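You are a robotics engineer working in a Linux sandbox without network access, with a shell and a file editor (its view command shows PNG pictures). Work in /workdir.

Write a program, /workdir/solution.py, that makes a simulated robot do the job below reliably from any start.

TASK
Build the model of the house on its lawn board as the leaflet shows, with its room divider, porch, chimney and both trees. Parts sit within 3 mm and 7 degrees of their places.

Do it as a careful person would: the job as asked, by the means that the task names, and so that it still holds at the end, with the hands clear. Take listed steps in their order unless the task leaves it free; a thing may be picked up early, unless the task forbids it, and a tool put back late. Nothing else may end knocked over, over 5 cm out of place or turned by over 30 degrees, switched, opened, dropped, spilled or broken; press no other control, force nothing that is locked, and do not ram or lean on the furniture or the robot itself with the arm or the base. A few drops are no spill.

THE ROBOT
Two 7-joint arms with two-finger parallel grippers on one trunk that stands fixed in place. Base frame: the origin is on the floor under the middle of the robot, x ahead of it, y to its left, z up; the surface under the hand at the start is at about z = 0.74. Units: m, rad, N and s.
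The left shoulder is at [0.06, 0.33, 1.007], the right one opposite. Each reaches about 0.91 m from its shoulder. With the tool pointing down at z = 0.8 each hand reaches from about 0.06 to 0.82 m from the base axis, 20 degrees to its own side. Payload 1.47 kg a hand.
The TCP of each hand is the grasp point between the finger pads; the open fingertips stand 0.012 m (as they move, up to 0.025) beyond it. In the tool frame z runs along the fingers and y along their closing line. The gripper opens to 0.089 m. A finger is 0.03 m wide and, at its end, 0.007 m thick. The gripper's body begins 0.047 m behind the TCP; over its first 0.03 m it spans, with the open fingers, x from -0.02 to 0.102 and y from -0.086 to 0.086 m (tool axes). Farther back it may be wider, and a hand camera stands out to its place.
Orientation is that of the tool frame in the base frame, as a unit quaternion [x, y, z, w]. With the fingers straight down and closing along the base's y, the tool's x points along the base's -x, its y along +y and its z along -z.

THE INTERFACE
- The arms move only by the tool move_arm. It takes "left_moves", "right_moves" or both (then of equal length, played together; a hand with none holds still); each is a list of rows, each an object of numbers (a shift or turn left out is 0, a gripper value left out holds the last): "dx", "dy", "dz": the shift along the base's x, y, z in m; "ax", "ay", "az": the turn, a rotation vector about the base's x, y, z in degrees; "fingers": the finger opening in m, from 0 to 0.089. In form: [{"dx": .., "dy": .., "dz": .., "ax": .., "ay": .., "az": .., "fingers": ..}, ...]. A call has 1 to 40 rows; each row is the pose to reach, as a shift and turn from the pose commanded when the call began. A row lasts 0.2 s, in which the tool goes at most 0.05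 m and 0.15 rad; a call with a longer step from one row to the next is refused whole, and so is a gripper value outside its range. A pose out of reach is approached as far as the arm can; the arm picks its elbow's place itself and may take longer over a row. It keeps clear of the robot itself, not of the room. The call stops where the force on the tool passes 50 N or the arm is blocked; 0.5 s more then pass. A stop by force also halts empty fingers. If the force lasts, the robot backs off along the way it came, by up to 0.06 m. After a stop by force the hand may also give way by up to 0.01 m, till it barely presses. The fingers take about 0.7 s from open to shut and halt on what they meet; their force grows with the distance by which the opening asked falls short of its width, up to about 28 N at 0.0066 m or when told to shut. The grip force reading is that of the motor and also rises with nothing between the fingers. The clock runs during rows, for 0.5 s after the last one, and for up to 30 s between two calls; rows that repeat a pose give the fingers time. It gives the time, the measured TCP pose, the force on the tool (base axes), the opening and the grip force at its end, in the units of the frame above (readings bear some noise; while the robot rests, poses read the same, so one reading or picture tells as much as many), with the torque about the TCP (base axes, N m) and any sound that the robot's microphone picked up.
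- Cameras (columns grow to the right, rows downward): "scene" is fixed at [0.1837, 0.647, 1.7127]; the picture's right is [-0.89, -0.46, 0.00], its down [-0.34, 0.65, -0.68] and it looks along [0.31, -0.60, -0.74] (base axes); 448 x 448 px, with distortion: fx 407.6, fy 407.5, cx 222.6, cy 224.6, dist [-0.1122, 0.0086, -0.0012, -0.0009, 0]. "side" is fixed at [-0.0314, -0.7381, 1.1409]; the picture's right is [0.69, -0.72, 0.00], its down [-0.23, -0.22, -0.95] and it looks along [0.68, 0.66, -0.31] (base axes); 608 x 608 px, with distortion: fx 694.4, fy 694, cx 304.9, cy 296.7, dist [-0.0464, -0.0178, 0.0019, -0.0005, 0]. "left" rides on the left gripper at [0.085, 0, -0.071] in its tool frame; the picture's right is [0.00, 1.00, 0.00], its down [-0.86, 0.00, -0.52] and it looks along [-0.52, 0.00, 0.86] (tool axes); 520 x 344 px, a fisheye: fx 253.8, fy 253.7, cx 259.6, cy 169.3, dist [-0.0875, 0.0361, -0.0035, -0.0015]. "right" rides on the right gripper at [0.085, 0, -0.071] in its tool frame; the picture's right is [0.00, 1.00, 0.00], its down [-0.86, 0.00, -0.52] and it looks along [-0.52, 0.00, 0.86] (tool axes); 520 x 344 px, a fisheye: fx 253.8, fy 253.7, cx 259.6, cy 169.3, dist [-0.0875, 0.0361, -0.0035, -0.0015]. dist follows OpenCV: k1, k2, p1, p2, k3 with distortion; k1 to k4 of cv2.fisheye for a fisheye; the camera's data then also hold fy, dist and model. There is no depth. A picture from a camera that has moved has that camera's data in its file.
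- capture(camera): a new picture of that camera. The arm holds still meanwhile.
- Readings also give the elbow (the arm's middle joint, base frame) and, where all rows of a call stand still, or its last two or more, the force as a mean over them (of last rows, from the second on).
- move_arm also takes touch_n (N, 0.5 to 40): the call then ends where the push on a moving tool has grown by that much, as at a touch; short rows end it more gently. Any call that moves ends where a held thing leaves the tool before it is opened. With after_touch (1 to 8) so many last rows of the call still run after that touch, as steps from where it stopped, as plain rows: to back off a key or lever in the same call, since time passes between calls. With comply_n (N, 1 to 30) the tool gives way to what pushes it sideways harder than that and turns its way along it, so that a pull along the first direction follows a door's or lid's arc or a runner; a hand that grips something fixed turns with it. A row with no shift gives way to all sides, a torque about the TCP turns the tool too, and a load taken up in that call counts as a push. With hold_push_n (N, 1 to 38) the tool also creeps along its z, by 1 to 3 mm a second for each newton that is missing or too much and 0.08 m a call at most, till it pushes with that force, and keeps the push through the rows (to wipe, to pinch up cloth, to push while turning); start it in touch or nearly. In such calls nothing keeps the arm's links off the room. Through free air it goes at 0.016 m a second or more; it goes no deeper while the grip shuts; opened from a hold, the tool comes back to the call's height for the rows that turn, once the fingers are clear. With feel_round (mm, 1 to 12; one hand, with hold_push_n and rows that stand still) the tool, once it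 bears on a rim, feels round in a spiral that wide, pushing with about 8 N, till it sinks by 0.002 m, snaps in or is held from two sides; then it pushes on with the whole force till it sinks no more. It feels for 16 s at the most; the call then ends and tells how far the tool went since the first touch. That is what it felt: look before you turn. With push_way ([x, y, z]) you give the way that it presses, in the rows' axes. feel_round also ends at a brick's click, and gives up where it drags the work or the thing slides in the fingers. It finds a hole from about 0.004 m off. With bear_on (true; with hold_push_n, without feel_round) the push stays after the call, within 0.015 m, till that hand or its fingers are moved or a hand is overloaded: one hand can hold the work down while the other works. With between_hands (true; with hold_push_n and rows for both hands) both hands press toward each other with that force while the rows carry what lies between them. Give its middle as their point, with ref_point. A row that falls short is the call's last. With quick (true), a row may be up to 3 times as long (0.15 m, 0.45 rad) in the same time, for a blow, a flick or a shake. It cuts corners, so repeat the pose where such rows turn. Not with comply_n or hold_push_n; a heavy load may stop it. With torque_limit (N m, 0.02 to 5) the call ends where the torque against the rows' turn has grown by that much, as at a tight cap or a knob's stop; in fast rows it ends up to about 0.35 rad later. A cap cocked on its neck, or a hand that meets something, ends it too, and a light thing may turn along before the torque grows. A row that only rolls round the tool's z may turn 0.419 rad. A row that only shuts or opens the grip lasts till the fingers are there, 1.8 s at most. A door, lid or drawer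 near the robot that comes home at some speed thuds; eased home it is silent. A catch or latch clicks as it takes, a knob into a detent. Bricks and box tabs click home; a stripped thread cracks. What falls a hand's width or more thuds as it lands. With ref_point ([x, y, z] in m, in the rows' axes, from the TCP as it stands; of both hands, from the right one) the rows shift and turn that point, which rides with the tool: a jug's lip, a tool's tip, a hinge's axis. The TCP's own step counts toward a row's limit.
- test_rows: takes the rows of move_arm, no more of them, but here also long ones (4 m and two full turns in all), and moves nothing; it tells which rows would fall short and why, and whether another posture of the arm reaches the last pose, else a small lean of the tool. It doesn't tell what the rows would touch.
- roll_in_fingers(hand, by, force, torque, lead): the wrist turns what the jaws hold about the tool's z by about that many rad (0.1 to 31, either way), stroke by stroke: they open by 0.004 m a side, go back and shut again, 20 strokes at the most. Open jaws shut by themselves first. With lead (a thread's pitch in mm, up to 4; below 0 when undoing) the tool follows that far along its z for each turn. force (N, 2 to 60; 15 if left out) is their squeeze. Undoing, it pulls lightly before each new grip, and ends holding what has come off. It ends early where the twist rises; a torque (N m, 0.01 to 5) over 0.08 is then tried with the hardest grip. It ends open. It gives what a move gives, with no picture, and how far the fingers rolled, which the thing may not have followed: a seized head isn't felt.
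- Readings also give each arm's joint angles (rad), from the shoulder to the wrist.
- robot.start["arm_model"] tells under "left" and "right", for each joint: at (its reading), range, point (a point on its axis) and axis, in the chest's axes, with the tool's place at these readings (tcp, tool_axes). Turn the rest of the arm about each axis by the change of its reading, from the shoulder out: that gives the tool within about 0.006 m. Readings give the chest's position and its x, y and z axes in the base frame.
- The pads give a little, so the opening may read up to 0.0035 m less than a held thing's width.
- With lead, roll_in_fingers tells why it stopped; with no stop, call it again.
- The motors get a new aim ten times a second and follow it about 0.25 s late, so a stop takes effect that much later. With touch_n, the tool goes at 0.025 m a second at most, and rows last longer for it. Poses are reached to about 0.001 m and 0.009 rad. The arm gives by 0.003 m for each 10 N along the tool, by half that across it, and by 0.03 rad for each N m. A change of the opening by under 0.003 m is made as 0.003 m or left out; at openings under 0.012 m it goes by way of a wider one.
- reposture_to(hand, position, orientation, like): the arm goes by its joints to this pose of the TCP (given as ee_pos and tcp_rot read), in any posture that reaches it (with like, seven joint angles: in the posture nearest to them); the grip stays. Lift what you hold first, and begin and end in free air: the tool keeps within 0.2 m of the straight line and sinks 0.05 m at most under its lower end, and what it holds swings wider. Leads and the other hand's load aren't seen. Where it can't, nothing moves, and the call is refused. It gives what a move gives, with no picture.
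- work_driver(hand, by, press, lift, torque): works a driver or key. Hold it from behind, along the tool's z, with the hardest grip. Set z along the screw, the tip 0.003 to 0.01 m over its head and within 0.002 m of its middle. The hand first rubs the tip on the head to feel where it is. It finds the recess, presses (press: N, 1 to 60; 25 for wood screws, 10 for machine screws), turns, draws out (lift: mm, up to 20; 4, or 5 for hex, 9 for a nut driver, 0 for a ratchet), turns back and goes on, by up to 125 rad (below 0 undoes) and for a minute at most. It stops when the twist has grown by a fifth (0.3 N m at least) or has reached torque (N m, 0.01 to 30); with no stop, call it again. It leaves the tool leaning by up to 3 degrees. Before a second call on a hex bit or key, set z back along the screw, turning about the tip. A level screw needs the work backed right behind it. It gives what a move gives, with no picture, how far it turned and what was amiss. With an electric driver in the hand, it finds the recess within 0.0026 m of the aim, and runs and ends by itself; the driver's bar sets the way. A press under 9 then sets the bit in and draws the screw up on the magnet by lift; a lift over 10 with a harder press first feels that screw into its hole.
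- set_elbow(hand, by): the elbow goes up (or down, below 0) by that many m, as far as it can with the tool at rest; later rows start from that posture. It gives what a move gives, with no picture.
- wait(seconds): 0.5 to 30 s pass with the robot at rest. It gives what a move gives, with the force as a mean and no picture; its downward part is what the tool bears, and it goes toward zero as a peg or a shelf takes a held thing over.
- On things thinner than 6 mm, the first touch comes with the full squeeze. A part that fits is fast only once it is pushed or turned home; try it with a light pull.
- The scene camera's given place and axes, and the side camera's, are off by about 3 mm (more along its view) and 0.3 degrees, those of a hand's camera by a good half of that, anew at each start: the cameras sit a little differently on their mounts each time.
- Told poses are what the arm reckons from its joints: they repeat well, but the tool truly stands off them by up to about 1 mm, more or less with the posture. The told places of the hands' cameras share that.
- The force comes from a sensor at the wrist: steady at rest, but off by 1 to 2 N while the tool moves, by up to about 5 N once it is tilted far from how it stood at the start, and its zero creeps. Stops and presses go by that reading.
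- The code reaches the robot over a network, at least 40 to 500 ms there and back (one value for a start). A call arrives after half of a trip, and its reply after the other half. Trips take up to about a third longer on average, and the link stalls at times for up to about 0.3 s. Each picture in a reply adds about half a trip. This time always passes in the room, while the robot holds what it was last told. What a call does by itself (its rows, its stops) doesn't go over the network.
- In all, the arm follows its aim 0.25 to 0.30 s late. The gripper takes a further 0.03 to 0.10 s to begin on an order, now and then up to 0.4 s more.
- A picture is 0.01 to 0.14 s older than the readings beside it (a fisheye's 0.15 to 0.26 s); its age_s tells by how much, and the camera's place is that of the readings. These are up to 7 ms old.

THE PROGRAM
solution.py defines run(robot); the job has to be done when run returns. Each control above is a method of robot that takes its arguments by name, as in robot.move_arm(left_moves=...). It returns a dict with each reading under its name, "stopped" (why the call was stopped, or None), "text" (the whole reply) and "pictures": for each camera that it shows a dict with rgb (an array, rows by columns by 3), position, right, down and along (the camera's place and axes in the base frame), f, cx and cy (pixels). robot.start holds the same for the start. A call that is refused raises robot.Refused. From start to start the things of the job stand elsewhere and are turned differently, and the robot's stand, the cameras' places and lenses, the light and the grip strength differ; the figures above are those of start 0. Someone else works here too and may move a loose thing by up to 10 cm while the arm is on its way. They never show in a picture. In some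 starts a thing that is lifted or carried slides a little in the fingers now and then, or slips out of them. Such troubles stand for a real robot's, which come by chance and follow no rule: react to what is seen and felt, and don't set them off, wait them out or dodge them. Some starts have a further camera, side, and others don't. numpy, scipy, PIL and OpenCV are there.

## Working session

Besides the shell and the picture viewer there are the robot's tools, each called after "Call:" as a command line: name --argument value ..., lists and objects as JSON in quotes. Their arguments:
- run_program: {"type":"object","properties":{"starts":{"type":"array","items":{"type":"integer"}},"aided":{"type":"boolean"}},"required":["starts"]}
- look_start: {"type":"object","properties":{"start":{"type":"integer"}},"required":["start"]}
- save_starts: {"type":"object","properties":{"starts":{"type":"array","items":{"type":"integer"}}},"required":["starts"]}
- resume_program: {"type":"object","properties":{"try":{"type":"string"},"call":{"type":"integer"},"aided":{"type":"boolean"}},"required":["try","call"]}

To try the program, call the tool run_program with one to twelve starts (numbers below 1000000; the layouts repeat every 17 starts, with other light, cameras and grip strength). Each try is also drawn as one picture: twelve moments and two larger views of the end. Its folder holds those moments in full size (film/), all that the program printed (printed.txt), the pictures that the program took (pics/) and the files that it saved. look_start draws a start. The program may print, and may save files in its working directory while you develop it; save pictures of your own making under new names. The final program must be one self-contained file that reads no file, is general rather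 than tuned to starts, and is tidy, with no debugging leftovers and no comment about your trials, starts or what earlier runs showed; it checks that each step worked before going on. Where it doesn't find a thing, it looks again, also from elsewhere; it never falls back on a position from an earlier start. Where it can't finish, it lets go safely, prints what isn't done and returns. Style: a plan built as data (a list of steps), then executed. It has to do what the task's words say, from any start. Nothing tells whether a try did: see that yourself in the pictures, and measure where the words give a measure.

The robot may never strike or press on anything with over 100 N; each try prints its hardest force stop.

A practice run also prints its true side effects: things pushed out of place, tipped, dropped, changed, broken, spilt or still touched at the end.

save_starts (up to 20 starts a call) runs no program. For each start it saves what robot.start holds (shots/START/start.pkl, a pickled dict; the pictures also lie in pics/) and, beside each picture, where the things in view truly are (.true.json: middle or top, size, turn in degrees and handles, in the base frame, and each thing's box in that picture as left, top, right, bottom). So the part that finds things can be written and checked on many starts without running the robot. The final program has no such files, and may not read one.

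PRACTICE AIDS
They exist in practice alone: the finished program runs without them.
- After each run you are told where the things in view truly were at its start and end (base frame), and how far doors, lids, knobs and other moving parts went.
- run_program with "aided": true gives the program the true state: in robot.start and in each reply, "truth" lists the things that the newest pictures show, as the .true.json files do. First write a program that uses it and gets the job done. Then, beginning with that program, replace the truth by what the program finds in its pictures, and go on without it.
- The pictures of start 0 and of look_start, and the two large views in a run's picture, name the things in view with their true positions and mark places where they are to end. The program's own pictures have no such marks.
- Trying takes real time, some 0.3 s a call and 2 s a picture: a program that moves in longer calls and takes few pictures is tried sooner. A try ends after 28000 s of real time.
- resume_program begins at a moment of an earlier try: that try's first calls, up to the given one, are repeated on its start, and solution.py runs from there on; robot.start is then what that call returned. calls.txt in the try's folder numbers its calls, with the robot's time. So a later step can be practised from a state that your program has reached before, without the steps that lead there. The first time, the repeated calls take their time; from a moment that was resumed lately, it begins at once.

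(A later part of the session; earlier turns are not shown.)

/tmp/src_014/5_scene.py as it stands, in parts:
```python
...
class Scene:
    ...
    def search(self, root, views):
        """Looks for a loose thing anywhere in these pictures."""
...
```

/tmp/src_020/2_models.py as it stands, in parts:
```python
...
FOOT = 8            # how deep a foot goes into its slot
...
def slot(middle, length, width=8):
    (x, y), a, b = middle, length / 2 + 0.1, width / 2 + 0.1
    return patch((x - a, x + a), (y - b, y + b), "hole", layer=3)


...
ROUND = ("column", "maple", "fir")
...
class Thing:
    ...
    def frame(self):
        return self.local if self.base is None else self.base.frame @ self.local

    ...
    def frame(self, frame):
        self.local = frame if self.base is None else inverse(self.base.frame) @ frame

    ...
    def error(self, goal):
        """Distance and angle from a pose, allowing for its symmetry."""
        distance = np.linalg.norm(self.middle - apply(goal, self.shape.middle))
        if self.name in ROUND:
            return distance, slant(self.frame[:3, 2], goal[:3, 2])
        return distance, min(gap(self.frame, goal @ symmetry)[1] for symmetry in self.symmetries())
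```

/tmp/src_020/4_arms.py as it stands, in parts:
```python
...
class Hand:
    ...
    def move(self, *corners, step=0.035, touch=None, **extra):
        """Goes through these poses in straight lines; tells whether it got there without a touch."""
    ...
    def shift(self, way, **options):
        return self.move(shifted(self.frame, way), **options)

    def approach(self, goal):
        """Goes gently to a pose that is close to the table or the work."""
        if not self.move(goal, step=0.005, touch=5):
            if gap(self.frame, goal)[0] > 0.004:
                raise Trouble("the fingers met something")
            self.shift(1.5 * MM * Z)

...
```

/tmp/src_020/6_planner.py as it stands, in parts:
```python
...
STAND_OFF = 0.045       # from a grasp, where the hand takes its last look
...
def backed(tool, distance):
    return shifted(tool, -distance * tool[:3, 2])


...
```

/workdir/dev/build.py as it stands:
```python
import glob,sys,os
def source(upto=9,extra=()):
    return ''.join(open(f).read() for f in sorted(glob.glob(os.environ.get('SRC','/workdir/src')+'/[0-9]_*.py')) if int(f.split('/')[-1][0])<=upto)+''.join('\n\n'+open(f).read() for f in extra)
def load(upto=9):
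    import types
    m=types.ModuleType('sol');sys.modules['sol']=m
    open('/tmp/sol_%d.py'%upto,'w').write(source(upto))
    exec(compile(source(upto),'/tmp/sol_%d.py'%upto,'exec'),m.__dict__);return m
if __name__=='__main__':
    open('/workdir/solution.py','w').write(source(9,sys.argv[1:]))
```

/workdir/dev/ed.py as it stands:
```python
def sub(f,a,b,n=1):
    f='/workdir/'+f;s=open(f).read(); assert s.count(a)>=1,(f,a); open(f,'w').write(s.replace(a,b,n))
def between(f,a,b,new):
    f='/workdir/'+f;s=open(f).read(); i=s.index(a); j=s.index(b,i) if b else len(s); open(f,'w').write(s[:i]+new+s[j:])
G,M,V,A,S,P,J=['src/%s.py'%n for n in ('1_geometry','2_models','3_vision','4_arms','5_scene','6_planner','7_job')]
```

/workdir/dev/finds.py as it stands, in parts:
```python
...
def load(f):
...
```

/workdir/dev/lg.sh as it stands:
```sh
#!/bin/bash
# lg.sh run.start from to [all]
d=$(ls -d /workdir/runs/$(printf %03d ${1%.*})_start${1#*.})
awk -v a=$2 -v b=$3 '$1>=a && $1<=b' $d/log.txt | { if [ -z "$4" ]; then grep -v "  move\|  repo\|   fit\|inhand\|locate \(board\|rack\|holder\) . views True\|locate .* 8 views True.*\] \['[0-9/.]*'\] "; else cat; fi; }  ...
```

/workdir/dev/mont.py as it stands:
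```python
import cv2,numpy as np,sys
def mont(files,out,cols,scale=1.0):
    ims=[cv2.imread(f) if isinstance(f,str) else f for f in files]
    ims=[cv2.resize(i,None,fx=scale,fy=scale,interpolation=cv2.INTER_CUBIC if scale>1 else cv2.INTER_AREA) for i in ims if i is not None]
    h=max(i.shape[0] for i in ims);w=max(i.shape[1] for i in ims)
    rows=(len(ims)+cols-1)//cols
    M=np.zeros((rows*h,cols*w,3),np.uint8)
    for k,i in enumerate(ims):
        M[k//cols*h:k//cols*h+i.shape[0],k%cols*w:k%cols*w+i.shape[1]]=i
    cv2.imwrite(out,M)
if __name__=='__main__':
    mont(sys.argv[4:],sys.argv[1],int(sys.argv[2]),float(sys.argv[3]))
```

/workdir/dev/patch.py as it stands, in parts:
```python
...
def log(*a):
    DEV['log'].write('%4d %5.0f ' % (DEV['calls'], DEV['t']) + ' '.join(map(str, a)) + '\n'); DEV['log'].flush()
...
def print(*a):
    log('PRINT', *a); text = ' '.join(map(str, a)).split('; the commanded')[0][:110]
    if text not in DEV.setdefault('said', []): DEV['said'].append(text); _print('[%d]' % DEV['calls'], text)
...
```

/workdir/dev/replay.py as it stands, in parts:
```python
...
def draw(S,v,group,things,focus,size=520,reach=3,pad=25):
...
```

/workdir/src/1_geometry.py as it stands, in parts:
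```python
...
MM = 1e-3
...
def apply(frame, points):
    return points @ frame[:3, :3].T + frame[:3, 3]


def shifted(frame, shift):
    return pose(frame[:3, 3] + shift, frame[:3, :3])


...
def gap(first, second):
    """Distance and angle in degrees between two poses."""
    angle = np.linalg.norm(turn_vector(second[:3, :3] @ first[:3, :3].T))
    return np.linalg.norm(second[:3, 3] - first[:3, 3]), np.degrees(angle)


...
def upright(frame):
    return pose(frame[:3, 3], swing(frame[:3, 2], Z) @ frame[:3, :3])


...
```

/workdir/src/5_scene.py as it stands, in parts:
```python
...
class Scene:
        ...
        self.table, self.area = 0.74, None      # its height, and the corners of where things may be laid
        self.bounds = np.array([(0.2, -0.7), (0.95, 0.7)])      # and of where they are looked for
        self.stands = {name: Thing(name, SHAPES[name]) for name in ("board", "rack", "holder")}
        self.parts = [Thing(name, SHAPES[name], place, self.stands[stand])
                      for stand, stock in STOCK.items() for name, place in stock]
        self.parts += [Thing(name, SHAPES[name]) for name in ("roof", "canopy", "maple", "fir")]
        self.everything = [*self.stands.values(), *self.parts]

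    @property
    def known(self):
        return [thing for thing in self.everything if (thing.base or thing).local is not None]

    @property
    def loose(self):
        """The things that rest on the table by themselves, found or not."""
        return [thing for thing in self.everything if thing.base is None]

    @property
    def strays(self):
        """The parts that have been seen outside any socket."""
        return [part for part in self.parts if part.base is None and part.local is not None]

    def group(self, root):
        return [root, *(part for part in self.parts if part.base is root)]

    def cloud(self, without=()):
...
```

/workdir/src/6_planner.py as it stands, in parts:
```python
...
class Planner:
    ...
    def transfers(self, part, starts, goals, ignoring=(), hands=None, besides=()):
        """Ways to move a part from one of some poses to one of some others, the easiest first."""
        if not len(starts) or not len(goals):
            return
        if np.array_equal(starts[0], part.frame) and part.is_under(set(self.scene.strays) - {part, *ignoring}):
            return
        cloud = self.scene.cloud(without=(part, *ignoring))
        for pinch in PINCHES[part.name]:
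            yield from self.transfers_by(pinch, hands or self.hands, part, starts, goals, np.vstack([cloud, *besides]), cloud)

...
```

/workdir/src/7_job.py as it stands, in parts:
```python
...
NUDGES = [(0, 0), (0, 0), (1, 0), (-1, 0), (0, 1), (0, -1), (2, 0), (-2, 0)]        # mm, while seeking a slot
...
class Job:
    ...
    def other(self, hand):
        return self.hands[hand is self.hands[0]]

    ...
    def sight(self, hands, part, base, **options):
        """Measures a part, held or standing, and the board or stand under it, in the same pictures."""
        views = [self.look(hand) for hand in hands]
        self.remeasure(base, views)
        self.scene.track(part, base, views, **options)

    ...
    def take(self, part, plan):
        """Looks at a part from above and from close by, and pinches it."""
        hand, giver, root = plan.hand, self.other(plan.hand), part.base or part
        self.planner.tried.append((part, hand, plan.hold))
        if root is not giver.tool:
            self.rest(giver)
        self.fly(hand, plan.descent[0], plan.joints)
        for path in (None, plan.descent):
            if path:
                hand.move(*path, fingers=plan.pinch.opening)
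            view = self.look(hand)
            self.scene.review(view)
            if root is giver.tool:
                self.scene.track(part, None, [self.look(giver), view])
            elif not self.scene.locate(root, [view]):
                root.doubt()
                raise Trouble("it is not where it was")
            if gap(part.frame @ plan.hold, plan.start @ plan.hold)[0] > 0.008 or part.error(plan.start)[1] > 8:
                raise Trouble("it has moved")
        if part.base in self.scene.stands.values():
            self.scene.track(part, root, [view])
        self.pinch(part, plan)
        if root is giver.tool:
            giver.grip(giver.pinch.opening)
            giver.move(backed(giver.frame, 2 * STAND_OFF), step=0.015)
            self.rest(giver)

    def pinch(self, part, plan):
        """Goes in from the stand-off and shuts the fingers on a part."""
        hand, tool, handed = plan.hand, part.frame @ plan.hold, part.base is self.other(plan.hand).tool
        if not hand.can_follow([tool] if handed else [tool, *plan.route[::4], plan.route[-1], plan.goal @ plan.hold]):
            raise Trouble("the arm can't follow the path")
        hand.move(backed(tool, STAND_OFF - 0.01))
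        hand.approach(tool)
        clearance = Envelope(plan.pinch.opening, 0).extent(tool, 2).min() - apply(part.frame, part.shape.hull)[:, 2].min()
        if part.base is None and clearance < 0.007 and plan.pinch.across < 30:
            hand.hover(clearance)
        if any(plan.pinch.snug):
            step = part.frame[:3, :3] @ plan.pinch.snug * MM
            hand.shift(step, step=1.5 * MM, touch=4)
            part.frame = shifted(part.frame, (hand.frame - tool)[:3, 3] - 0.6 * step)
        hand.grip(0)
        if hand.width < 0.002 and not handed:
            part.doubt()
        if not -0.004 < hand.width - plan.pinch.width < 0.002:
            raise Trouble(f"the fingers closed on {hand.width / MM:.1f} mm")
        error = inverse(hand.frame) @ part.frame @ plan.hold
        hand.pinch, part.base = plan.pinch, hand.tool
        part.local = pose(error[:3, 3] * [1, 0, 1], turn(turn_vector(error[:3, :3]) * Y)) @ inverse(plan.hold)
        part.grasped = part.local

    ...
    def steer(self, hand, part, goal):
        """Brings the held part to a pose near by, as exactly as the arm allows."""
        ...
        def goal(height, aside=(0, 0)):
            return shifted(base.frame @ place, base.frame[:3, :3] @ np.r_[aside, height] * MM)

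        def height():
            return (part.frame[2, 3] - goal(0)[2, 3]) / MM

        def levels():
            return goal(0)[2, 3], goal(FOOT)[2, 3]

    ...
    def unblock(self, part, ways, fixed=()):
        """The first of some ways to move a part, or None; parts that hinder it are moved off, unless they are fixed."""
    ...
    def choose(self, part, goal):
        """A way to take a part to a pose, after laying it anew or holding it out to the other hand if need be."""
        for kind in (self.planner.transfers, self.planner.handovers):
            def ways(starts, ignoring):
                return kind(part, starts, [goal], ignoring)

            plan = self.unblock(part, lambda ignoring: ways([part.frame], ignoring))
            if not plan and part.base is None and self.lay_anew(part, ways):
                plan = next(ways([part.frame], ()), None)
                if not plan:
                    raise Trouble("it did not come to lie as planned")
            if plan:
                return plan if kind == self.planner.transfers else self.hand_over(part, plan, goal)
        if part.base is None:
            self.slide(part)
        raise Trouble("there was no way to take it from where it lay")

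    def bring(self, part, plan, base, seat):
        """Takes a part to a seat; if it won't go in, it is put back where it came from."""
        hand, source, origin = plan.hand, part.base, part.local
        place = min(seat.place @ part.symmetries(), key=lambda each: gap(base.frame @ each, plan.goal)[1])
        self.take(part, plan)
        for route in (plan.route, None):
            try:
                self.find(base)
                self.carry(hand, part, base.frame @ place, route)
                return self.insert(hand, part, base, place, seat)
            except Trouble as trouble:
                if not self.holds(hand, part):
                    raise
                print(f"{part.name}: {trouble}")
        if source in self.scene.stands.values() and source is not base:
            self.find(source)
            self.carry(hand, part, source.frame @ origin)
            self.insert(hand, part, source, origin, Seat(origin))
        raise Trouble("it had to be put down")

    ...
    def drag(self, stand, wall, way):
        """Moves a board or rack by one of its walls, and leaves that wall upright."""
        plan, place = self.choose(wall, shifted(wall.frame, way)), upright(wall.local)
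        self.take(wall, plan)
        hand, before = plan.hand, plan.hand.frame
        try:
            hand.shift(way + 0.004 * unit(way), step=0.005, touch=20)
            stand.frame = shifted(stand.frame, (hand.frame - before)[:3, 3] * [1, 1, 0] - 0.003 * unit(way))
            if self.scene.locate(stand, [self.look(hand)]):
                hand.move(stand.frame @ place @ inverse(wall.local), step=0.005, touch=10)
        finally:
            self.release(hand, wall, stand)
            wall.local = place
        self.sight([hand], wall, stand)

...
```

```bash
cd /workdir/dev; export OMP_NUM_THREADS=1 OPENBLAS_NUM_THREADS=1; python3 - <<'EOF'
from ed import *
sub(M,'''    @property
    def middle(self):
        return apply(self.frame, self.shape.middle)
''','''    @property
    def middle(self):
        return apply(self.frame, self.shape.middle)

    @property
    def stance(self):
        """Its pose once the fingers have it: they set a flat part upright that leans in its slot."""
        in_slot = self.base is not None and self.base.name != "tool" and self.name not in ROUND
        return upright(self.frame) if in_slot else self.frame
''')
sub(P,'np.array_equal(starts[0], part.frame)','np.array_equal(starts[0], part.stance)')
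sub(J,'''            if gap(part.frame @ plan.hold, plan.start @ plan.hold)[0] > 0.008 or part.error(plan.start)[1] > 8:
''','''            if np.any(np.greater(gap(part.stance @ plan.hold, plan.start @ plan.hold), (0.008, 8))):
''')
sub(J,'''        hand, tool, handed = plan.hand, part.frame @ plan.hold, part.base is self.other(plan.hand).tool
''','''        hand, tool, handed = plan.hand, part.stance @ plan.hold, part.base is self.other(plan.hand).tool
''')
sub(J,'''        hand.move(backed(tool, STAND_OFF - 0.01))
        hand.approach(tool)
''','''        lean = apply((part.frame - part.stance) @ plan.hold, 0.012 * Z)
        hand.move(shifted(backed(tool, STAND_OFF - 0.01), lean))
        if np.linalg.norm(lean) > 0.003:
            hand.approach(shifted(tool, lean))
        hand.approach(tool)
        part.frame = part.stance
''')
sub(J,'plan = self.unblock(part, lambda ignoring: ways([part.frame], ignoring))','plan = self.unblock(part, lambda ignoring: ways([part.stance], ignoring))')
sub(J,'self.choose(wall, shifted(wall.frame, way)), upright(wall.local)','self.choose(wall, shifted(wall.stance, way)), upright(wall.local)')
sub(J,'hand, source, origin = plan.hand, part.base, part.local\n','hand, source, origin = plan.hand, part.base, upright(part.local)\n')
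EOF
W=200 ./lg.sh 20.114 270 330 | grep -v "grip"; W=200 ./lg.sh 20.119 450 460;  W=200 ./lg.sh 20.120 110 150; W=200 ./lg.sh 20.123 30 50
```

```text
 270 506 text move_arm stopped in row 8 (left hand): the force on the tool changed by as much as was asked; the commanded pose now lies on the rows line, as far along as the tool got
 272 506 sight gable on board [83.3 26.5 0.6] lean [-0.2 -0.1] yaw -89.8 true[-1.1 -0.6 0.1] t0
 275 512 sight gable on board [83.2 25.8 5.8] lean [-0.2 0.1] yaw -89.8 true[-0.6 -0.4 0.3] t0
 280 524 text move_arm stopped in row 8 (left hand): the force on the tool changed by as much as was asked; the commanded pose now lies on the rows line, as far along as the tool got
 282 524 sight gable on board [82.9 25.2 0.7] lean [0.3 -0.1] yaw -90.3 true[-0.4 -0.6 0.4] t0
 285 530 sight gable on board [82.1 24.8 5.5] lean [0.3 -0.1] yaw -90.4 true[-0.8 -0.1 0.3] t0
 290 542 text move_arm stopped in row 9 (left hand): the force on the tool changed by as much as was asked; the commanded pose now lies on the rows line, as far along as the tool got
 292 542 sight gable on board [85.5 26. 0.6] lean [-0.3 -0.2] yaw -89.8 true[-0.6 -0.7 0.2] t0
 295 547 sight gable on board [85.5 25.9 6.2] lean [-0.4 -0.2] yaw -89.8 true[-0.7 -0.7 0.9] t0
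 300 559 text move_arm stopped in row 8 (left hand): the force on the tool changed by as much as was asked; the commanded pose now lies on the rows line, as far along as the tool got
 302 559 sight gable on board [80.2 28. 0.6] lean [-0.1 -0.3] yaw -90.1 true[-1. -0.5 0.1] t0
 305 565 sight gable on board [80. 26.5 4.8] lean [-0.3 0. ] yaw -90.1 true[-1.1 -0.4 -0.1] t0
 306 573 PRINT gable: it does not go home
 312 578 sight gable on board [82.7 24.6 92.4] lean [-0.2 0.6] yaw -90.0 true[-1.1 -0.8 -0.2] t0
 317 587 sight gable on board [84.1 24.9 70.5] lean [0.2 -0. ] yaw -90.0 true[-0.6 -0.7 0.1] t0
 322 598 sight gable on board [85.7 24.9 4.8] lean [-0.3 -0.4] yaw -90.0 true[-0.9 -0.8 0.2] t1
 325 608 text move_arm stopped in row 14 (left hand): the force on the tool changed by as much as was asked; the commanded pose now lies on the rows line, as far along as the tool got
 327 608 sight gable on board [81.9 24.9 -7.3] lean [0.3 0.1] yaw -90.0 true[-0.2 -0.6 0.2] t1
 452 760 sight canopy on board [-1.1 -56.3 59.9] lean [-0.1 -0.2] yaw -89.5 true[-2.2 0.6 -0.4] t1
 455 772 text move_arm stopped in row 13 (right hand): the force on the tool changed by as much as was asked; the commanded pose now lies on the rows line, as far along as the tool got
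 457 772 locate board 2 views False [] 32.4s
 457 772 PRINT canopy: the board is not where it was
 110 196 text move_arm stopped in row 9 (left hand): the force on the tool changed by as much as was asked; the commanded pose now lies on the rows line, as far along as the tool got
 112 196 sight divider on board [-34.9 24.9 -2. ] lean [0.1 0.1] yaw -89.7 true[-1.9 -0.4 -1.1] t0
 115 200 sight divider on board [-35. 24.5 5.8] lean [0.1 0.4] yaw -89.7 true[-2.3 -0.1 -0.3] t0
 118 207 text move_arm stopped in row 8 (left hand): the force on the tool changed by as much as was asked; the commanded pose now lies on the rows line, as far along as the tool got
 120 207 sight divider on board [-32.5 26.3 -0.3] lean [0.1 0.4] yaw -90.2 true[-1.4 0.3 -0.4] t0
 123 211 sight divider on board [-33.4 25.5 5.8] lean [0.2 0.3] yaw -90.2 true[-1.3 0. 0. ] t0
 128 220 text move_arm stopped in row 8 (left hand): the force on the tool changed by as much as was asked; the commanded pose now lies on the rows line, as far along as the tool got
 130 220 sight divider on board [-35.6 24.4 -2.9] lean [-0.1 -0.1] yaw -89.7 true[-1.2 0.4 -0.7] t1
 133 224 sight divider on board [-36. 24.7 6.2] lean [-0.4 0.1] yaw -89.8 true[-2.3 0.1 -0.8] t1
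 134 228 PRINT divider: it does not go home
 140 232 sight divider on board [-34.6 26. 38.8] lean [-0.1 -0.3] yaw -90.3 true[-2. -0.4 -1.2] t1
 147 241 sight divider on board [-34. 25.9 3.3] lean [-0.1 -0.4] yaw -90.3 true[-2.1 -0.2 -0.6] t1
 37 104 text move_arm stopped in row 12 (left hand): the force on the tool changed by as much as was asked; the commanded pose now lies on the rows line, as far along as the tool got
 38 105 grip l 0.089 w88.8 F [-0.2, 0.1, -0.2]
 40 107 locate canopy 1 views True [511.7 462.1 744.9] tilt 0 true[-1.3 0.1 -0.1] t0 [0.2 0.1 -0.3 -0. 0.1 -0. ] [80/0.84] 0.4s
 40 107 TAKE divider left tilt 10/10 stretch 0.87/0.69 hold [2.4 0. 71.4] to [623. 284.4 750.2]
 45 118 PRINT pull on the rack: it has moved
 45 118 TAKE divider left tilt 0/0 stretch 0.86/0.68 hold [-0. 0. 71.6] to [568.4 273.4 750.5]
```

```bash
cd /workdir/dev; W=230 ./lg.sh 20.114 228 283 all | grep -v "locate board\|  fit\|text" | cut -c1-170
```

```text
 228 426 fit [227, 228] gable [-0. 0. -0. -0. 0. 0.] [304 372] c0.70 true[-0.8 -0.3 0.6] t0 | cam [-0.3 -0.1 -0.2 0.2 -0.1 0.1] | board [-0.1 0.1 0.1 -0.1 0. -0. ] [1449 
 228 426 inhand gable true [0.5 -0.3 1.2] est [0.1 -0. 0.2] [0. -0.2 -0. ] tilt 0 1
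 228 426 sight gable on board [83.9 25.7 3.8] lean [-0.3 -0.1] yaw -89.9 true[-0.8 -0.3 0.6] t0
 229 432 move l by [-0.5 2.2 0.3] err [-0.4 0.2 0.5 0.3 -0.1 0.2] F [-0.3, -0.5, -0.2] w8.1 
 230 433 move l by [0.3 -0.8 -0.5] err [-0.3 0.9 -0.8 0. 0. 0. ] F [-0.4, -0.4, -0.2] w8.1 
 231 434 move l by [0.3 -0.9 0.8] err [0.4 -0.3 0. 0. 0. 0. ] F [-0.4, -0.4, -0.4] w8.1 
 232 435 move l by [-0.4 0.3 -0. ] err [-0.5 -0.2 -0.3 0. 0. 0. ] F [-0.4, -0.4, -0.6] w8.1 
 233 438 move l by [0. 0. -17.7] err [0.2 0.1 11.8 0.3 0. -0.1] F [-0.5, 0.1, -0.5] w8.1 7
 235 438 fit [234, 235] gable [-0. 0. 0. 0. -0. -0.] [280 353] c0.67 true[-0.2 -0.9 -0.1] t1 | cam [-0.3 -0.1 -0.3 0.2 -0.1 0.1] | board [-0. 0.1 0.1 -0.1 0. -0. ] [1457 
 235 438 inhand gable true [0.3 -0.9 0.2] est [0.1 0. 0.2] [0. -0.2 -0. ] tilt 1 1
 235 438 sight gable on board [81.8 25.2 -1.9] lean [0.5 -0.2] yaw -90.0 true[-0.2 -0.9 -0.1] t1
 236 444 move l by [0. 0. 7.9] err [-0. 0.1 0.6 -0.2 0.2 -0. ] F [-0.4, -0.4, -0.4] w8.1 
 238 444 fit [237, 238] gable [-0. 0. -0. 0. 0. 0.] [328 373] c0.68 true[-0.6 -0.8 0.5] t0 | cam [-0.6 -0.3 0.2 0.1 -0.1 0.2] | board [-0.1 0.1 0.1 -0.1 0. -0. ] [1443 16
 238 444 inhand gable true [0.3 -0.8 1. ] est [-0. -0.1 0.2] [0.1 -0.2 0. ] tilt 0 0
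 238 444 sight gable on board [82.8 25. 6.6] lean [0.2 -0. ] yaw -89.9 true[-0.6 -0.7 0.5] t0
 239 450 move l by [-0. 1.9 -2.6] err [-0.1 0.9 -0.6 0.4 0.1 0.1] F [-0.4, -0.4, -0.2] w8.1 
 240 451 move l by [0.2 -1.6 0.7] err [-0.3 -0.1 0.7 0. 0. 0. ] F [-0.5, -0.4, -0.2] w8.1 
 241 454 move l by [0. 0. -18.7] err [0. -0.2 14.3 -0.3 -0.2 0.2] F [-0.3, -0.5, 0.8] w8.1 7
 243 454 fit [242, 243] gable [0. -0. 0. -0. -0. 0.] [293 372] c0.68 true[-0.6 -1. 0.4] t0 | cam [-0.6 -0.2 -0.2 0.1 -0.1 0.1] | board [-0. 0. 0.1 -0.1 0. -0. ] [1465 170
 243 454 inhand gable true [0.3 -1. 0.8] est [-0. -0.1 0.2] [0.1 -0.2 0. ] tilt 0 1
 243 454 sight gable on board [83.1 25.1 0.5] lean [0. -0.1] yaw -89.9 true[-0.5 -1. 0.4] t0
 244 460 move l by [0. 0. 5.5] err [-0. 2.2 -0.4 0.1 0.1 0. ] F [-0.3, -0.2, -0.4] w8.1 
 246 460 fit [245, 246] gable [0. -0. -0. -0. -0. -0.] [330 372] c0.69 true[-0.3 -0.9 0.4] t0 | cam [-0.5 -0.1 -0.3 0.1 -0.1 0.1] | board [-0.1 0.1 0.1 -0.1 0. -0. ] [144
 246 460 inhand gable true [0.1 -1. 0.7] est [-0. -0. 0.2] [0.1 -0.2 0. ] tilt 0 0
 246 460 sight gable on board [82.1 25.2 5.8] lean [-0. -0.2] yaw -90.0 true[-0.3 -0.9 0.4] t0
 247 466 move l by [0.2 -0.1 -1.6] err [-0.4 0.1 0.7 0.3 0.3 0.1] F [-0.4, -0.4, -0.4] w8.1 
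 248 467 move l by [1. -0.7 -0.5] err [0.2 0.6 -1.2 0. 0. -0.1] F [-0.5, -0.4, -0.1] w8.1 
 249 468 move l by [-0.2 -0.6 1.1] err [-0.3 -0.4 0.1 0. 0. 0. ] F [-0.5, -0.2, -0.4] w8.1 
 250 469 move l by [0.3 0.4 -0.1] err [-0.3 -0.4 0.2 0. 0. 0. ] F [-0.4, -0.3, -0.4] w8.1 
 251 472 move l by [0. 0. -18.2] err [0.6 -0.5 14.2 -0. -0.5 0.1] F [-0.1, -0.5, 0.8] w8.1 7
 253 472 fit [252, 253] gable [0. 0. 0. -0. -0. 0.] [319 373] c0.68 true[-1. -0.1 0.2] t0 | cam [-0.4 -0. -0.3 0.1 -0.1 0.1] | board [-0. 0. 0.1 -0.1 0. -0. ] [1412 1668]
 253 472 inhand gable true [0.8 -0.2 0.9] est [0. -0.1 0.2] [0.1 -0.2 -0. ] tilt 0 0
 253 472 sight gable on board [84.3 26.5 0.5] lean [0.2 -0.1] yaw -89.8 true[-1. -0.1 0.2] t0
 254 478 move l by [0. 0. 5.5] err [-0.1 1.5 -0.1 0.3 0.6 -0.5] F [-0.4, -0.5, -0.4] w8.1 
 256 478 fit [255, 256] gable [-0. 0. 0. 0. -0. -0.] [335 373] c0.69 true[-1.2 -0.4 0. ] t1 | cam [-0.2 0. -0.4 0.1 -0.1 0.2] | board [-0.1 0.1 0.1 -0.1 0. -0. ] [1450 16
 256 478 inhand gable true [1. -0.5 0.8] est [-0. -0.1 0. ] [0.2 -0.2 0.1] tilt 1 0
 256 478 sight gable on board [83.3 25.9 5.5] lean [0.4 0.3] yaw -90.3 true[-1.3 -0.4 0.2] t1
 257 484 move l by [-1.4 3.5 -1.7] err [-0.7 0.7 0.1 -0. 0.1 0.1] F [-0.4, -0.3, -0.5] w8.1 
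 258 485 move l by [0.8 -0.7 -0.1] err [0.2 0.6 -0. -0. 0. 0.1] F [-0.2, -0.5, -0.2] w8.1 
 259 486 move l by [-0.2 -0.6 0. ] err [-0.1 -0.3 -0.3 0. 0. 0. ] F [-0.6, -0.4, -0.3] w8.1 
 260 489 move l by [0. 0. -17.7] err [0.1 -0.2 12.2 0.1 0.1 0. ] F [-0.6, 0.0, -0.4] w8.1 7
 262 489 fit [261, 262] gable [0. -0. 0. 0. -0. -0.] [290 356] c0.67 true[-1.1 0. 0.1] t0 | cam [-0.5 -0.3 -0.3 0.2 -0.2 0.2] | board [-0. 0.1 0. -0.1 -0. -0. ] [1418 170
 262 489 inhand gable true [1. -0.1 0.7] est [0. -0.1 0.1] [0.2 -0.2 0.1] tilt 0 0
 262 489 sight gable on board [81.4 25.1 -1.7] lean [-0.2 0.2] yaw -89.8 true[-1.1 0. 0.1] t0
 263 495 move l by [0. 0. 7.7] err [-0.6 0.3 0.5 0. 0. 0. ] F [-0.4, -0.5, -0.3] w8.1 
 265 495 fit [264, 265] gable [0. -0. -0. -0. -0. 0.] [328 373] c0.69 true[-1.4 -0.4 0.3] t0 | cam [-0.6 -0.2 -0.3 0.1 -0.1 0.1] | board [-0. 0.1 0. -0.1 0. -0. ] [1477 1
 265 495 inhand gable true [1.1 -0.6 1. ] est [0. -0.1 0.2] [0.1 -0.1 0.1] tilt 0 1
 265 495 sight gable on board [81.9 25.2 6.5] lean [-0.2 -0. ] yaw -89.8 true[-1.3 -0.5 0.2] t0
 266 500 move l by [0.9 0.4 -2.5] err [0.2 1.3 0.3 -0. 0. 0.4] F [-0.5, -0.3, -0.4] w8.1 
 267 502 move l by [-0.2 -1.4 -0.2] err [-0.3 -0.2 -0.5 -0.1 -0. -0.1] F [-0.3, -0.4, -0.3] w8.1 
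 268 503 move l by [0.3 0.4 0.5] err [0.1 0.5 0.3 0. 0. 0. ] F [-0.3, -0.4, -0.3] w8.1 
 269 504 move l by [-0.1 -0.5 -0.3] err [-0.1 -0.3 0. 0. 0. 0. ] F [-0.4, -0.3, -0.2] w8.1 
 270 506 move l by [0. 0. -18.] err [0.1 -0.9 14.4 0. -0.1 0. ] F [-0.2, -0.4, 0.8] w8.1 7
 272 506 fit [271, 272] gable [-0. 0. -0. 0. 0. 0.] [314 372] c0.68 true[-1.1 -0.6 0.1] t0 | cam [-0.5 -0.1 -0.1 0.1 -0.1 0.2] | board [-0. 0.1 0. -0.1 0. -0. ] [1460 167
 272 506 inhand gable true [0.9 -0.7 0.8] est [0. -0.1 0.2] [0.2 -0.1 0. ] tilt 0 1
 272 506 sight gable on board [83.3 26.5 0.6] lean [-0.2 -0.1] yaw -89.8 true[-1.1 -0.6 0.1] t0
 273 512 move l by [0. 0. 5.4] err [-0.6 0.8 0.1 0.1 0.2 0. ] F [-0.4, -0.4, -0.3] w8.1 
 275 512 fit [274, 275] gable [-0. 0. 0. 0. 0. 0.] [326 373] c0.70 true[-0.5 -0.5 0.2] t0 | cam [-0.2 0.1 -0.4 0.1 -0.1 0.2] | board [-0.1 0.1 0.1 -0.1 0. -0. ] [1393 169
 275 512 inhand gable true [0.4 -0.6 0.6] est [-0. -0.2 0. ] [0.2 -0.2 0.1] tilt 0 1
 275 512 sight gable on board [83.2 25.8 5.8] lean [-0.2 0.1] yaw -89.8 true[-0.6 -0.4 0.3] t0
 276 518 move l by [-1.9 1.8 -1.8] err [0.6 1.1 0.3 0.4 0. -0.2] F [-0.3, -0.3, -0.3] w8.1 
 277 519 move l by [-0.5 -1.6 -0.3] err [-0.1 -0.8 -0. 0. 0. 0. ] F [-0.3, -0.3, -0.1] w8.1 
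 278 521 move l by [0.1 0.8 0. ] err [-0.5 0.9 -0.1 0. 0. 0. ] F [-0.3, -0.4, -0.2] w8.1 
 279 522 move l by [0.5 -0.9 0.1] err [0.1 -0.4 -0.3 0. 0. -0.1] F [-0.3, -0.4, -0.3] w8.1 
 280 524 move l by [0. 0. -17.7] err [0.5 -0.7 14.8 -0. -0.1 0.1] F [-0.1, -0.4, 1.1] w8.1 7
 282 524 fit [281, 282] gable [0. -0. -0. 0. -0. -0.] [304 372] c0.68 true[-0.5 -0.6 0.4] t0 | cam [-0.6 0.1 -0.2 0.1 -0.1 0.2] | board [-0. 0.1 0. -0.1 0. -0. ] [1481 17
 282 524 inhand gable true [0.2 -0.7 0.6] est [-0. -0.1 0. ] [0.2 -0.2 0.1] tilt 0 0
 282 524 sight gable on board [82.9 25.2 0.7] lean [0.3 -0.1] yaw -90.3 true[-0.4 -0.6 0.4] t0
 283 530 move l by [0. 0. 5.3] err [-0.4 1.5 -0.3 0.1 0.3 0.1] F [-0.4, -0.5, -0.3] w8.1 
```

```bash
cd /workdir/dev; cat > st.py <<'EOF'
# st.py patterns: final descents of insertions: touch-7 moves, the sight after each
import sys,glob,re,collections,numpy as np
A=collections.defaultdict(list)
for p in sys.argv[1:]:
  for d in sorted(glob.glob('/workdir/runs/'+p)):
    seq=[];pend=None;name=None
    for l in open(d+'/log.txt'):
        if ' TAKE ' in l or ' STEP ' in l or 'END' in l:
            if seq: A[name].append((d[-12:],call,seq))
            seq=[];pend=None;call=l.split()[0]
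        elif re.search(r' move .* w[\d.]+ 7$',l): pend='a'
        elif re.search(r' move .* w[\d.]+ 12$',l): pend='h'
        elif ' sight ' in l and pend:
            m=re.search(r'sight (.*) on \w+ \[(.*?)\]',l);name=m[1];v=[float(x) for x in m[2].split()];seq.append((pend,v));pend=None
for n,L in A.items():
    print(n,len(L),sorted(collections.Counter(len(s) for *_,s in L).items()))
    for d,c,s in L:
        if len(s)>2: print('    ',d,c,' '.join('%s(%.1f,%.1f,%.1f)'%(k,v[0]-s[-1][1][0],v[1]-s[-1][1][1],v[2]-s[-1][1][2]) for k,v in s)[:250])
EOF
python3 st.py '019*' '020*'
```

```text
0.95 divider 1 [(1, 1)]
0.72 door 1 [(1, 1)]
0.92 doorway wall 3 [(1, 3)]
0.96 window wall 5 [(1, 5)]
0.89 gable 3 [(1, 3)]
0.93 gable 2 [(1, 2)]
0.91 doorway wall 1 [(1, 1)]
0.85 column 1 [(1, 1)]
0.47 column 2 [(1, 2)]
0.83 canopy 1 [(14, 1)]
     019_start102 659 a(-2.0,0.4,1.8) a(-1.7,0.5,1.9) a(-1.6,0.2,3.0) a(-1.8,0.5,1.7) a(-0.8,-0.1,1.0) a(-1.3,-0.5,2.0) a(-1.0,0.6,2.1) a(-2.7,0.5,1.8) a(-1.0,0.4,1.8) a(-2.3,0.5,1.7) a(-1.4,0.6,2.0) a(-2.2,0.3,1.8) a(-1.4,0.1,1.5) h(0.0,0.0,0.0)
0.27 canopy 1 [(1, 1)]
0.73 canopy 1 [(1, 1)]
0.89 divider 2 [(1, 2)]
0.61 door 1 [(1, 1)]
0.94 doorway wall 3 [(1, 3)]
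0.84 gable 1 [(1, 1)]
0.91 gable 2 [(1, 2)]
0.33 column 1 [(1, 1)]
0.46 column 1 [(1, 1)]
0.75 canopy 1 [(1, 1)]
0.90 roof 2 [(1, 2)]
0.43 chimney 1 [(1, 1)]
0.60 maple 1 [(1, 1)]
0.88 fir 1 [(1, 1)]
0.51 door 1 [(1, 1)]
0.92 gable 5 [(1, 5)]
0.26 column 1 [(1, 1)]
0.86 column 1 [(1, 1)]
0.90 canopy 2 [(1, 1), (17, 1)]
     019_start104 537 a(-0.1,-0.5,0.6) a(-0.1,-0.4,0.8) a(0.9,-0.6,0.9) a(-0.3,-0.6,1.5) a(2.9,-0.3,33.9) a(0.2,-0.4,0.4) a(0.2,-0.5,0.1) a(1.0,-0.7,0.5) a(-1.4,-0.5,1.3) a(-0.5,-0.2,-0.1) a(0.3,-0.8,0.5) a(2.3,-0.3,1.2) a(-1.2,-1.1,1.5) a(0.2,-0.7,0.3) a(0.1,-0.4,-0.3) a
0.82 canopy 1 [(24, 1)]
     019_start104 827 a(2.4,-0.4,-1.8) a(1.7,-1.0,-1.4) a(3.3,-0.8,-1.1) a(1.1,0.1,-1.4) a(2.6,0.1,-1.4) a(2.2,-1.4,-0.3) a(3.9,-1.3,-0.2) a(0.3,-1.5,-0.3) a(2.6,-0.4,-1.8) a(1.6,-0.9,-1.6) a(2.9,-0.4,-1.8) a(0.4,-0.5,-1.7) a(1.4,-0.1,-1.5) a(2.7,-2.4,-0.3) a(3.6,-1.5,-0.
0.91 canopy 1 [(4, 1)]
     019_start104 1138 a(1.4,-0.6,-0.5) a(1.1,-0.3,-0.4) a(2.5,-0.2,-0.4) a(0.0,0.0,0.0)
0.94 divider 1 [(1, 1)]
0.79 door 1 [(2, 1)]
0.90 divider 3 [(1, 3)]
0.66 door 2 [(1, 2)]
0.93 doorway wall 3 [(1, 3)]
0.99 window wall 1 [(1, 1)]
0.72 column 1 [(1, 1)]
0.30 column 1 [(1, 1)]
0.89 canopy 2 [(1, 1), (9, 1)]
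     019_start109 468 a(-2.5,-0.9,-33.0) a(-2.5,-0.6,-33.3) a(-1.8,-0.5,-33.3) a(-4.1,-0.3,-33.3) a(-2.8,-2.0,-35.6) a(-3.2,-0.8,-33.9) a(-1.3,-0.5,-33.2) a(-4.8,-0.5,-33.5) a(0.0,0.0,0.0)
0.47 chimney 1 [(1, 1)]
0.86 divider 1 [(1, 1)]
0.81 door 1 [(1, 1)]
0.97 window wall 2 [(1, 2)]
0.78 door 1 [(2, 1)]
0.95 window wall 1 [(1, 1)]
0.90 gable 1 [(1, 1)]
0.95 gable 1 [(1, 1)]
0.88 gable 1 [(4, 1)]
     019_start109 212 a(0.6,0.4,4.8) a(0.2,0.4,5.6) a(1.0,0.6,6.0) h(0.0,0.0,0.0)
0.39 column 1 [(1, 1)]
0.54 column 1 [(2, 1)]
0.85 canopy 1 [(24, 1)]
     019_start109 671 a(1.3,-0.2,-0.5) a(2.2,-0.1,-0.5) a(3.7,-0.3,-0.3) a(0.7,-0.5,-1.2) a(1.9,-0.6,-1.4) a(2.2,-1.3,-0.1) a(3.9,0.0,0.1) a(0.0,-0.1,-0.6) a(2.2,-0.1,-0.1) a(2.1,-0.4,-1.1) a(2.9,-0.5,-1.0) a(0.7,-0.6,-1.5) a(2.1,-0.3,-1.1) a(2.2,0.0,0.3) a(4.2,0.0,0.2) a
0.88 divider 1 [(1, 1)]
0.82 door 2 [(1, 1), (3, 1)]
     019_start110 90 a(-1.7,-0.9,7.1) a(-1.7,-0.3,7.3) a(0.0,0.0,0.0)
0.87 gable 1 [(2, 1)]
0.77 column 1 [(2, 1)]
0.67 column 1 [(1, 1)]
0.84 canopy 1 [(1, 1)]
0.86 roof 1 [(1, 1)]
0.41 chimney 1 [(1, 1)]
0.58 maple 1 [(1, 1)]
0.52 maple 1 [(1, 1)]
0.96 fir 1 [(1, 1)]
0.85 divider 1 [(1, 1)]
0.85 doorway wall 1 [(1, 1)]
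0.93 window wall 1 [(1, 1)]
0.94 gable 1 [(4, 1)]
     019_start111 493 a(-1.2,0.4,7.8) a(-1.2,-1.0,7.8) a(-0.7,-1.2,7.6) a(0.0,0.0,0.0)
0.60 column 1 [(1, 1)]
0.80 canopy 1 [(1, 1)]
0.80 roof 1 [(2, 1)]
0.65 chimney 1 [(1, 1)]
0.66 maple 1 [(9, 1)]
     019_start111 912 a(3.8,-4.2,8.6) a(3.4,-4.2,8.6) a(5.2,-3.6,8.5) a(2.7,-2.7,8.4) a(4.3,-2.3,8.1) a(3.6,-4.7,7.1) a(5.8,-3.2,6.0) a(1.5,-3.1,4.9) h(0.0,0.0,0.0)
0.79 maple 1 [(1, 1)]
0.62 fir 1 [(1, 1)]
0.87 divider 1 [(1, 1)]
0.71 door 1 [(1, 1)]
0.93 divider 1 [(1, 1)]
divider 12 [(1, 10), (2, 1), (14, 1)]
     020_start120 36 a(0.1,0.3,6.2) a(-0.5,1.7,7.5) a(0.4,0.7,7.0) a(0.1,0.3,6.4) a(-0.2,2.7,7.7) a(-0.2,0.3,6.4) a(2.2,1.7,8.1) a(-0.9,-0.2,5.5) a(0.3,0.2,6.5) a(-0.6,-0.2,5.5) a(0.6,2.0,7.2) a(-0.6,-0.1,6.4) a(-0.1,2.8,7.7) a(0.0,0.0,0.0)
door 12 [(1, 9), (2, 2), (3, 1)]
     020_start115 49 a(-2.3,0.8,8.0) a(-1.6,0.0,7.8) a(0.0,0.0,0.0)
doorway wall 13 [(1, 13)]
window wall 12 [(1, 10), (2, 2)]
gable 21 [(1, 17), (2, 2), (4, 1), (9, 1)]
     020_start114 197 a(-0.1,0.3,5.4) a(1.2,0.2,7.8) a(2.4,1.6,7.8) a(-0.5,0.2,5.6) a(1.4,1.6,7.9) a(1.0,0.3,8.0) a(3.6,1.1,7.9) a(-1.7,3.1,7.9) a(0.0,0.0,0.0)
     020_start114 331 a(0.5,0.7,7.9) a(0.2,-0.2,6.2) a(0.5,0.4,7.8) a(0.0,0.0,0.0)
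column 16 [(1, 13), (2, 2), (3, 1)]
     020_start122 280 a(-0.7,0.4,7.5) a(-0.6,-0.1,6.1) a(0.0,0.0,0.0)
canopy 7 [(1, 6), (2, 1)]
roof 7 [(1, 5), (4, 1), (7, 1)]
     020_start119 552 a(-1.8,0.7,4.5) h(-1.3,0.9,3.7) h(-0.9,1.1,3.3) a(1.8,0.1,3.8) h(2.6,1.1,3.4) h(-0.5,0.1,3.1) h(0.0,0.0,0.0)
     020_start125 362 h(-0.6,-0.3,2.6) h(-0.6,0.0,2.5) a(-0.1,-0.2,3.2) h(0.0,0.0,0.0)
chimney 7 [(1, 7)]
maple 9 [(1, 7), (2, 1), (3, 1)]
     020_start124 743 a(0.5,0.2,8.4) a(-0.1,-0.5,8.4) a(0.0,0.0,0.0)
fir 7 [(1, 5), (2, 1), (9, 1)]
     020_start124 859 a(0.2,-0.8,8.0) a(-0.4,-1.5,7.9) a(1.7,-1.5,7.8) a(-0.5,-2.3,7.8) a(-0.2,0.2,7.6) a(0.2,-3.6,8.1) a(1.5,-2.1,8.1) a(-1.7,-1.5,7.9) a(0.0,0.0,0.0)
```

```bash
cd /workdir/dev; export OMP_NUM_THREADS=1 OPENBLAS_NUM_THREADS=1; python3 - <<'EOF'
from ed import *
between(J,'''        for nudge in NUDGES:
            self.steer(hand, part, goal(seat.gates[-1], np.multiply(seat.aside, 0.1) + nudge))''','''        else:
            hand.shift((seat.gates[0] + 5''','''        drift = np.zeros(2)     # by how much the arm comes down beside its aim
        for nudge in NUDGES:
            aim = np.multiply(seat.aside, 0.1) + nudge
            self.steer(hand, part, goal(seat.gates[-1], aim - drift))
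            hand.shift(-(height() + 6) * MM * Z, step=1.5 * MM, touch=7)
            if 1.2 < height() < FOOT - 1.2:
                hand.shift(-(height() + 3) * MM * Z, step=1.5 * MM, touch=12)
            self.sight(hands, part, base, settled=True, levels=levels())
            if np.max(apply(part.frame - goal(0), part.shape.hull)[:, 2]) < 3.8 * MM:
                break
            drift = np.clip(drift + 0.6 * ((part.frame - goal(0, aim))[:3, 3] @ base.frame[:3, :2]) / MM, -2, 2)
            hand.shift((seat.gates[-1] - height() + 2) * MM * Z, step=0.005)
            self.sight(hands, part, base)
''')
EOF
W=260 ./lg.sh 20.119 450 470 all | grep -v "move\|repo" | cut -c1-230; python3 fx.py 20.119:457:board;  python3 - <<'EOF'
import fx,replay,numpy as np
from finds import S,mont
r,sc,part,views,truth=fx.load('20.119:457:board')
mont([replay.draw(S,v,sc.group(part),sc.known,part,600,pad=10) for v in views],'/workdir/view/a.png',2)
EOF
```

```text
 452 760 locate board 2 views True [628.2 -0.5 751. ] tilt 0 true[-1.8 -0.5 1. ] t0 [-0. -1.1 -0.3 0.2 0.1 0. ] [147/0.60, ] 13.0s
 452 760 fit [451, 452] canopy [0. 0. -0. 0. 0. 0.] [174 195] c0.69 true[-2.2 0.6 -0.4] t1 | cam [-0.9 2. 0.3 0.1 -0.2 0.1] | board [0.1 0.9 -0.1 -0.1 -0.1 -0.1] [1386 2006] c0.59 true[-1.7 0.3 0.9] t0
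 452 760 inhand canopy true [1.8 0.6 3.3] est [-0.4 0. 3.8] [-0.1 2.5 0.1] tilt 1 2
 452 760 sight canopy on board [-1.1 -56.3 59.9] lean [-0.1 -0.2] yaw -89.5 true[-2.2 0.6 -0.4] t1
 457 772 locate board 2 views False [] 32.4s
 457 772 PRINT canopy: the board is not where it was
20.119:457:board 1005/2207 c0.50(1,0) 70/757 c0.24(176,0) 48/713 c0.23(171,0) 68/749 c0.24(177,0) 101/557 c0.21(218,0) => False {((0.63, 0.0, 0.75), 0)}
```

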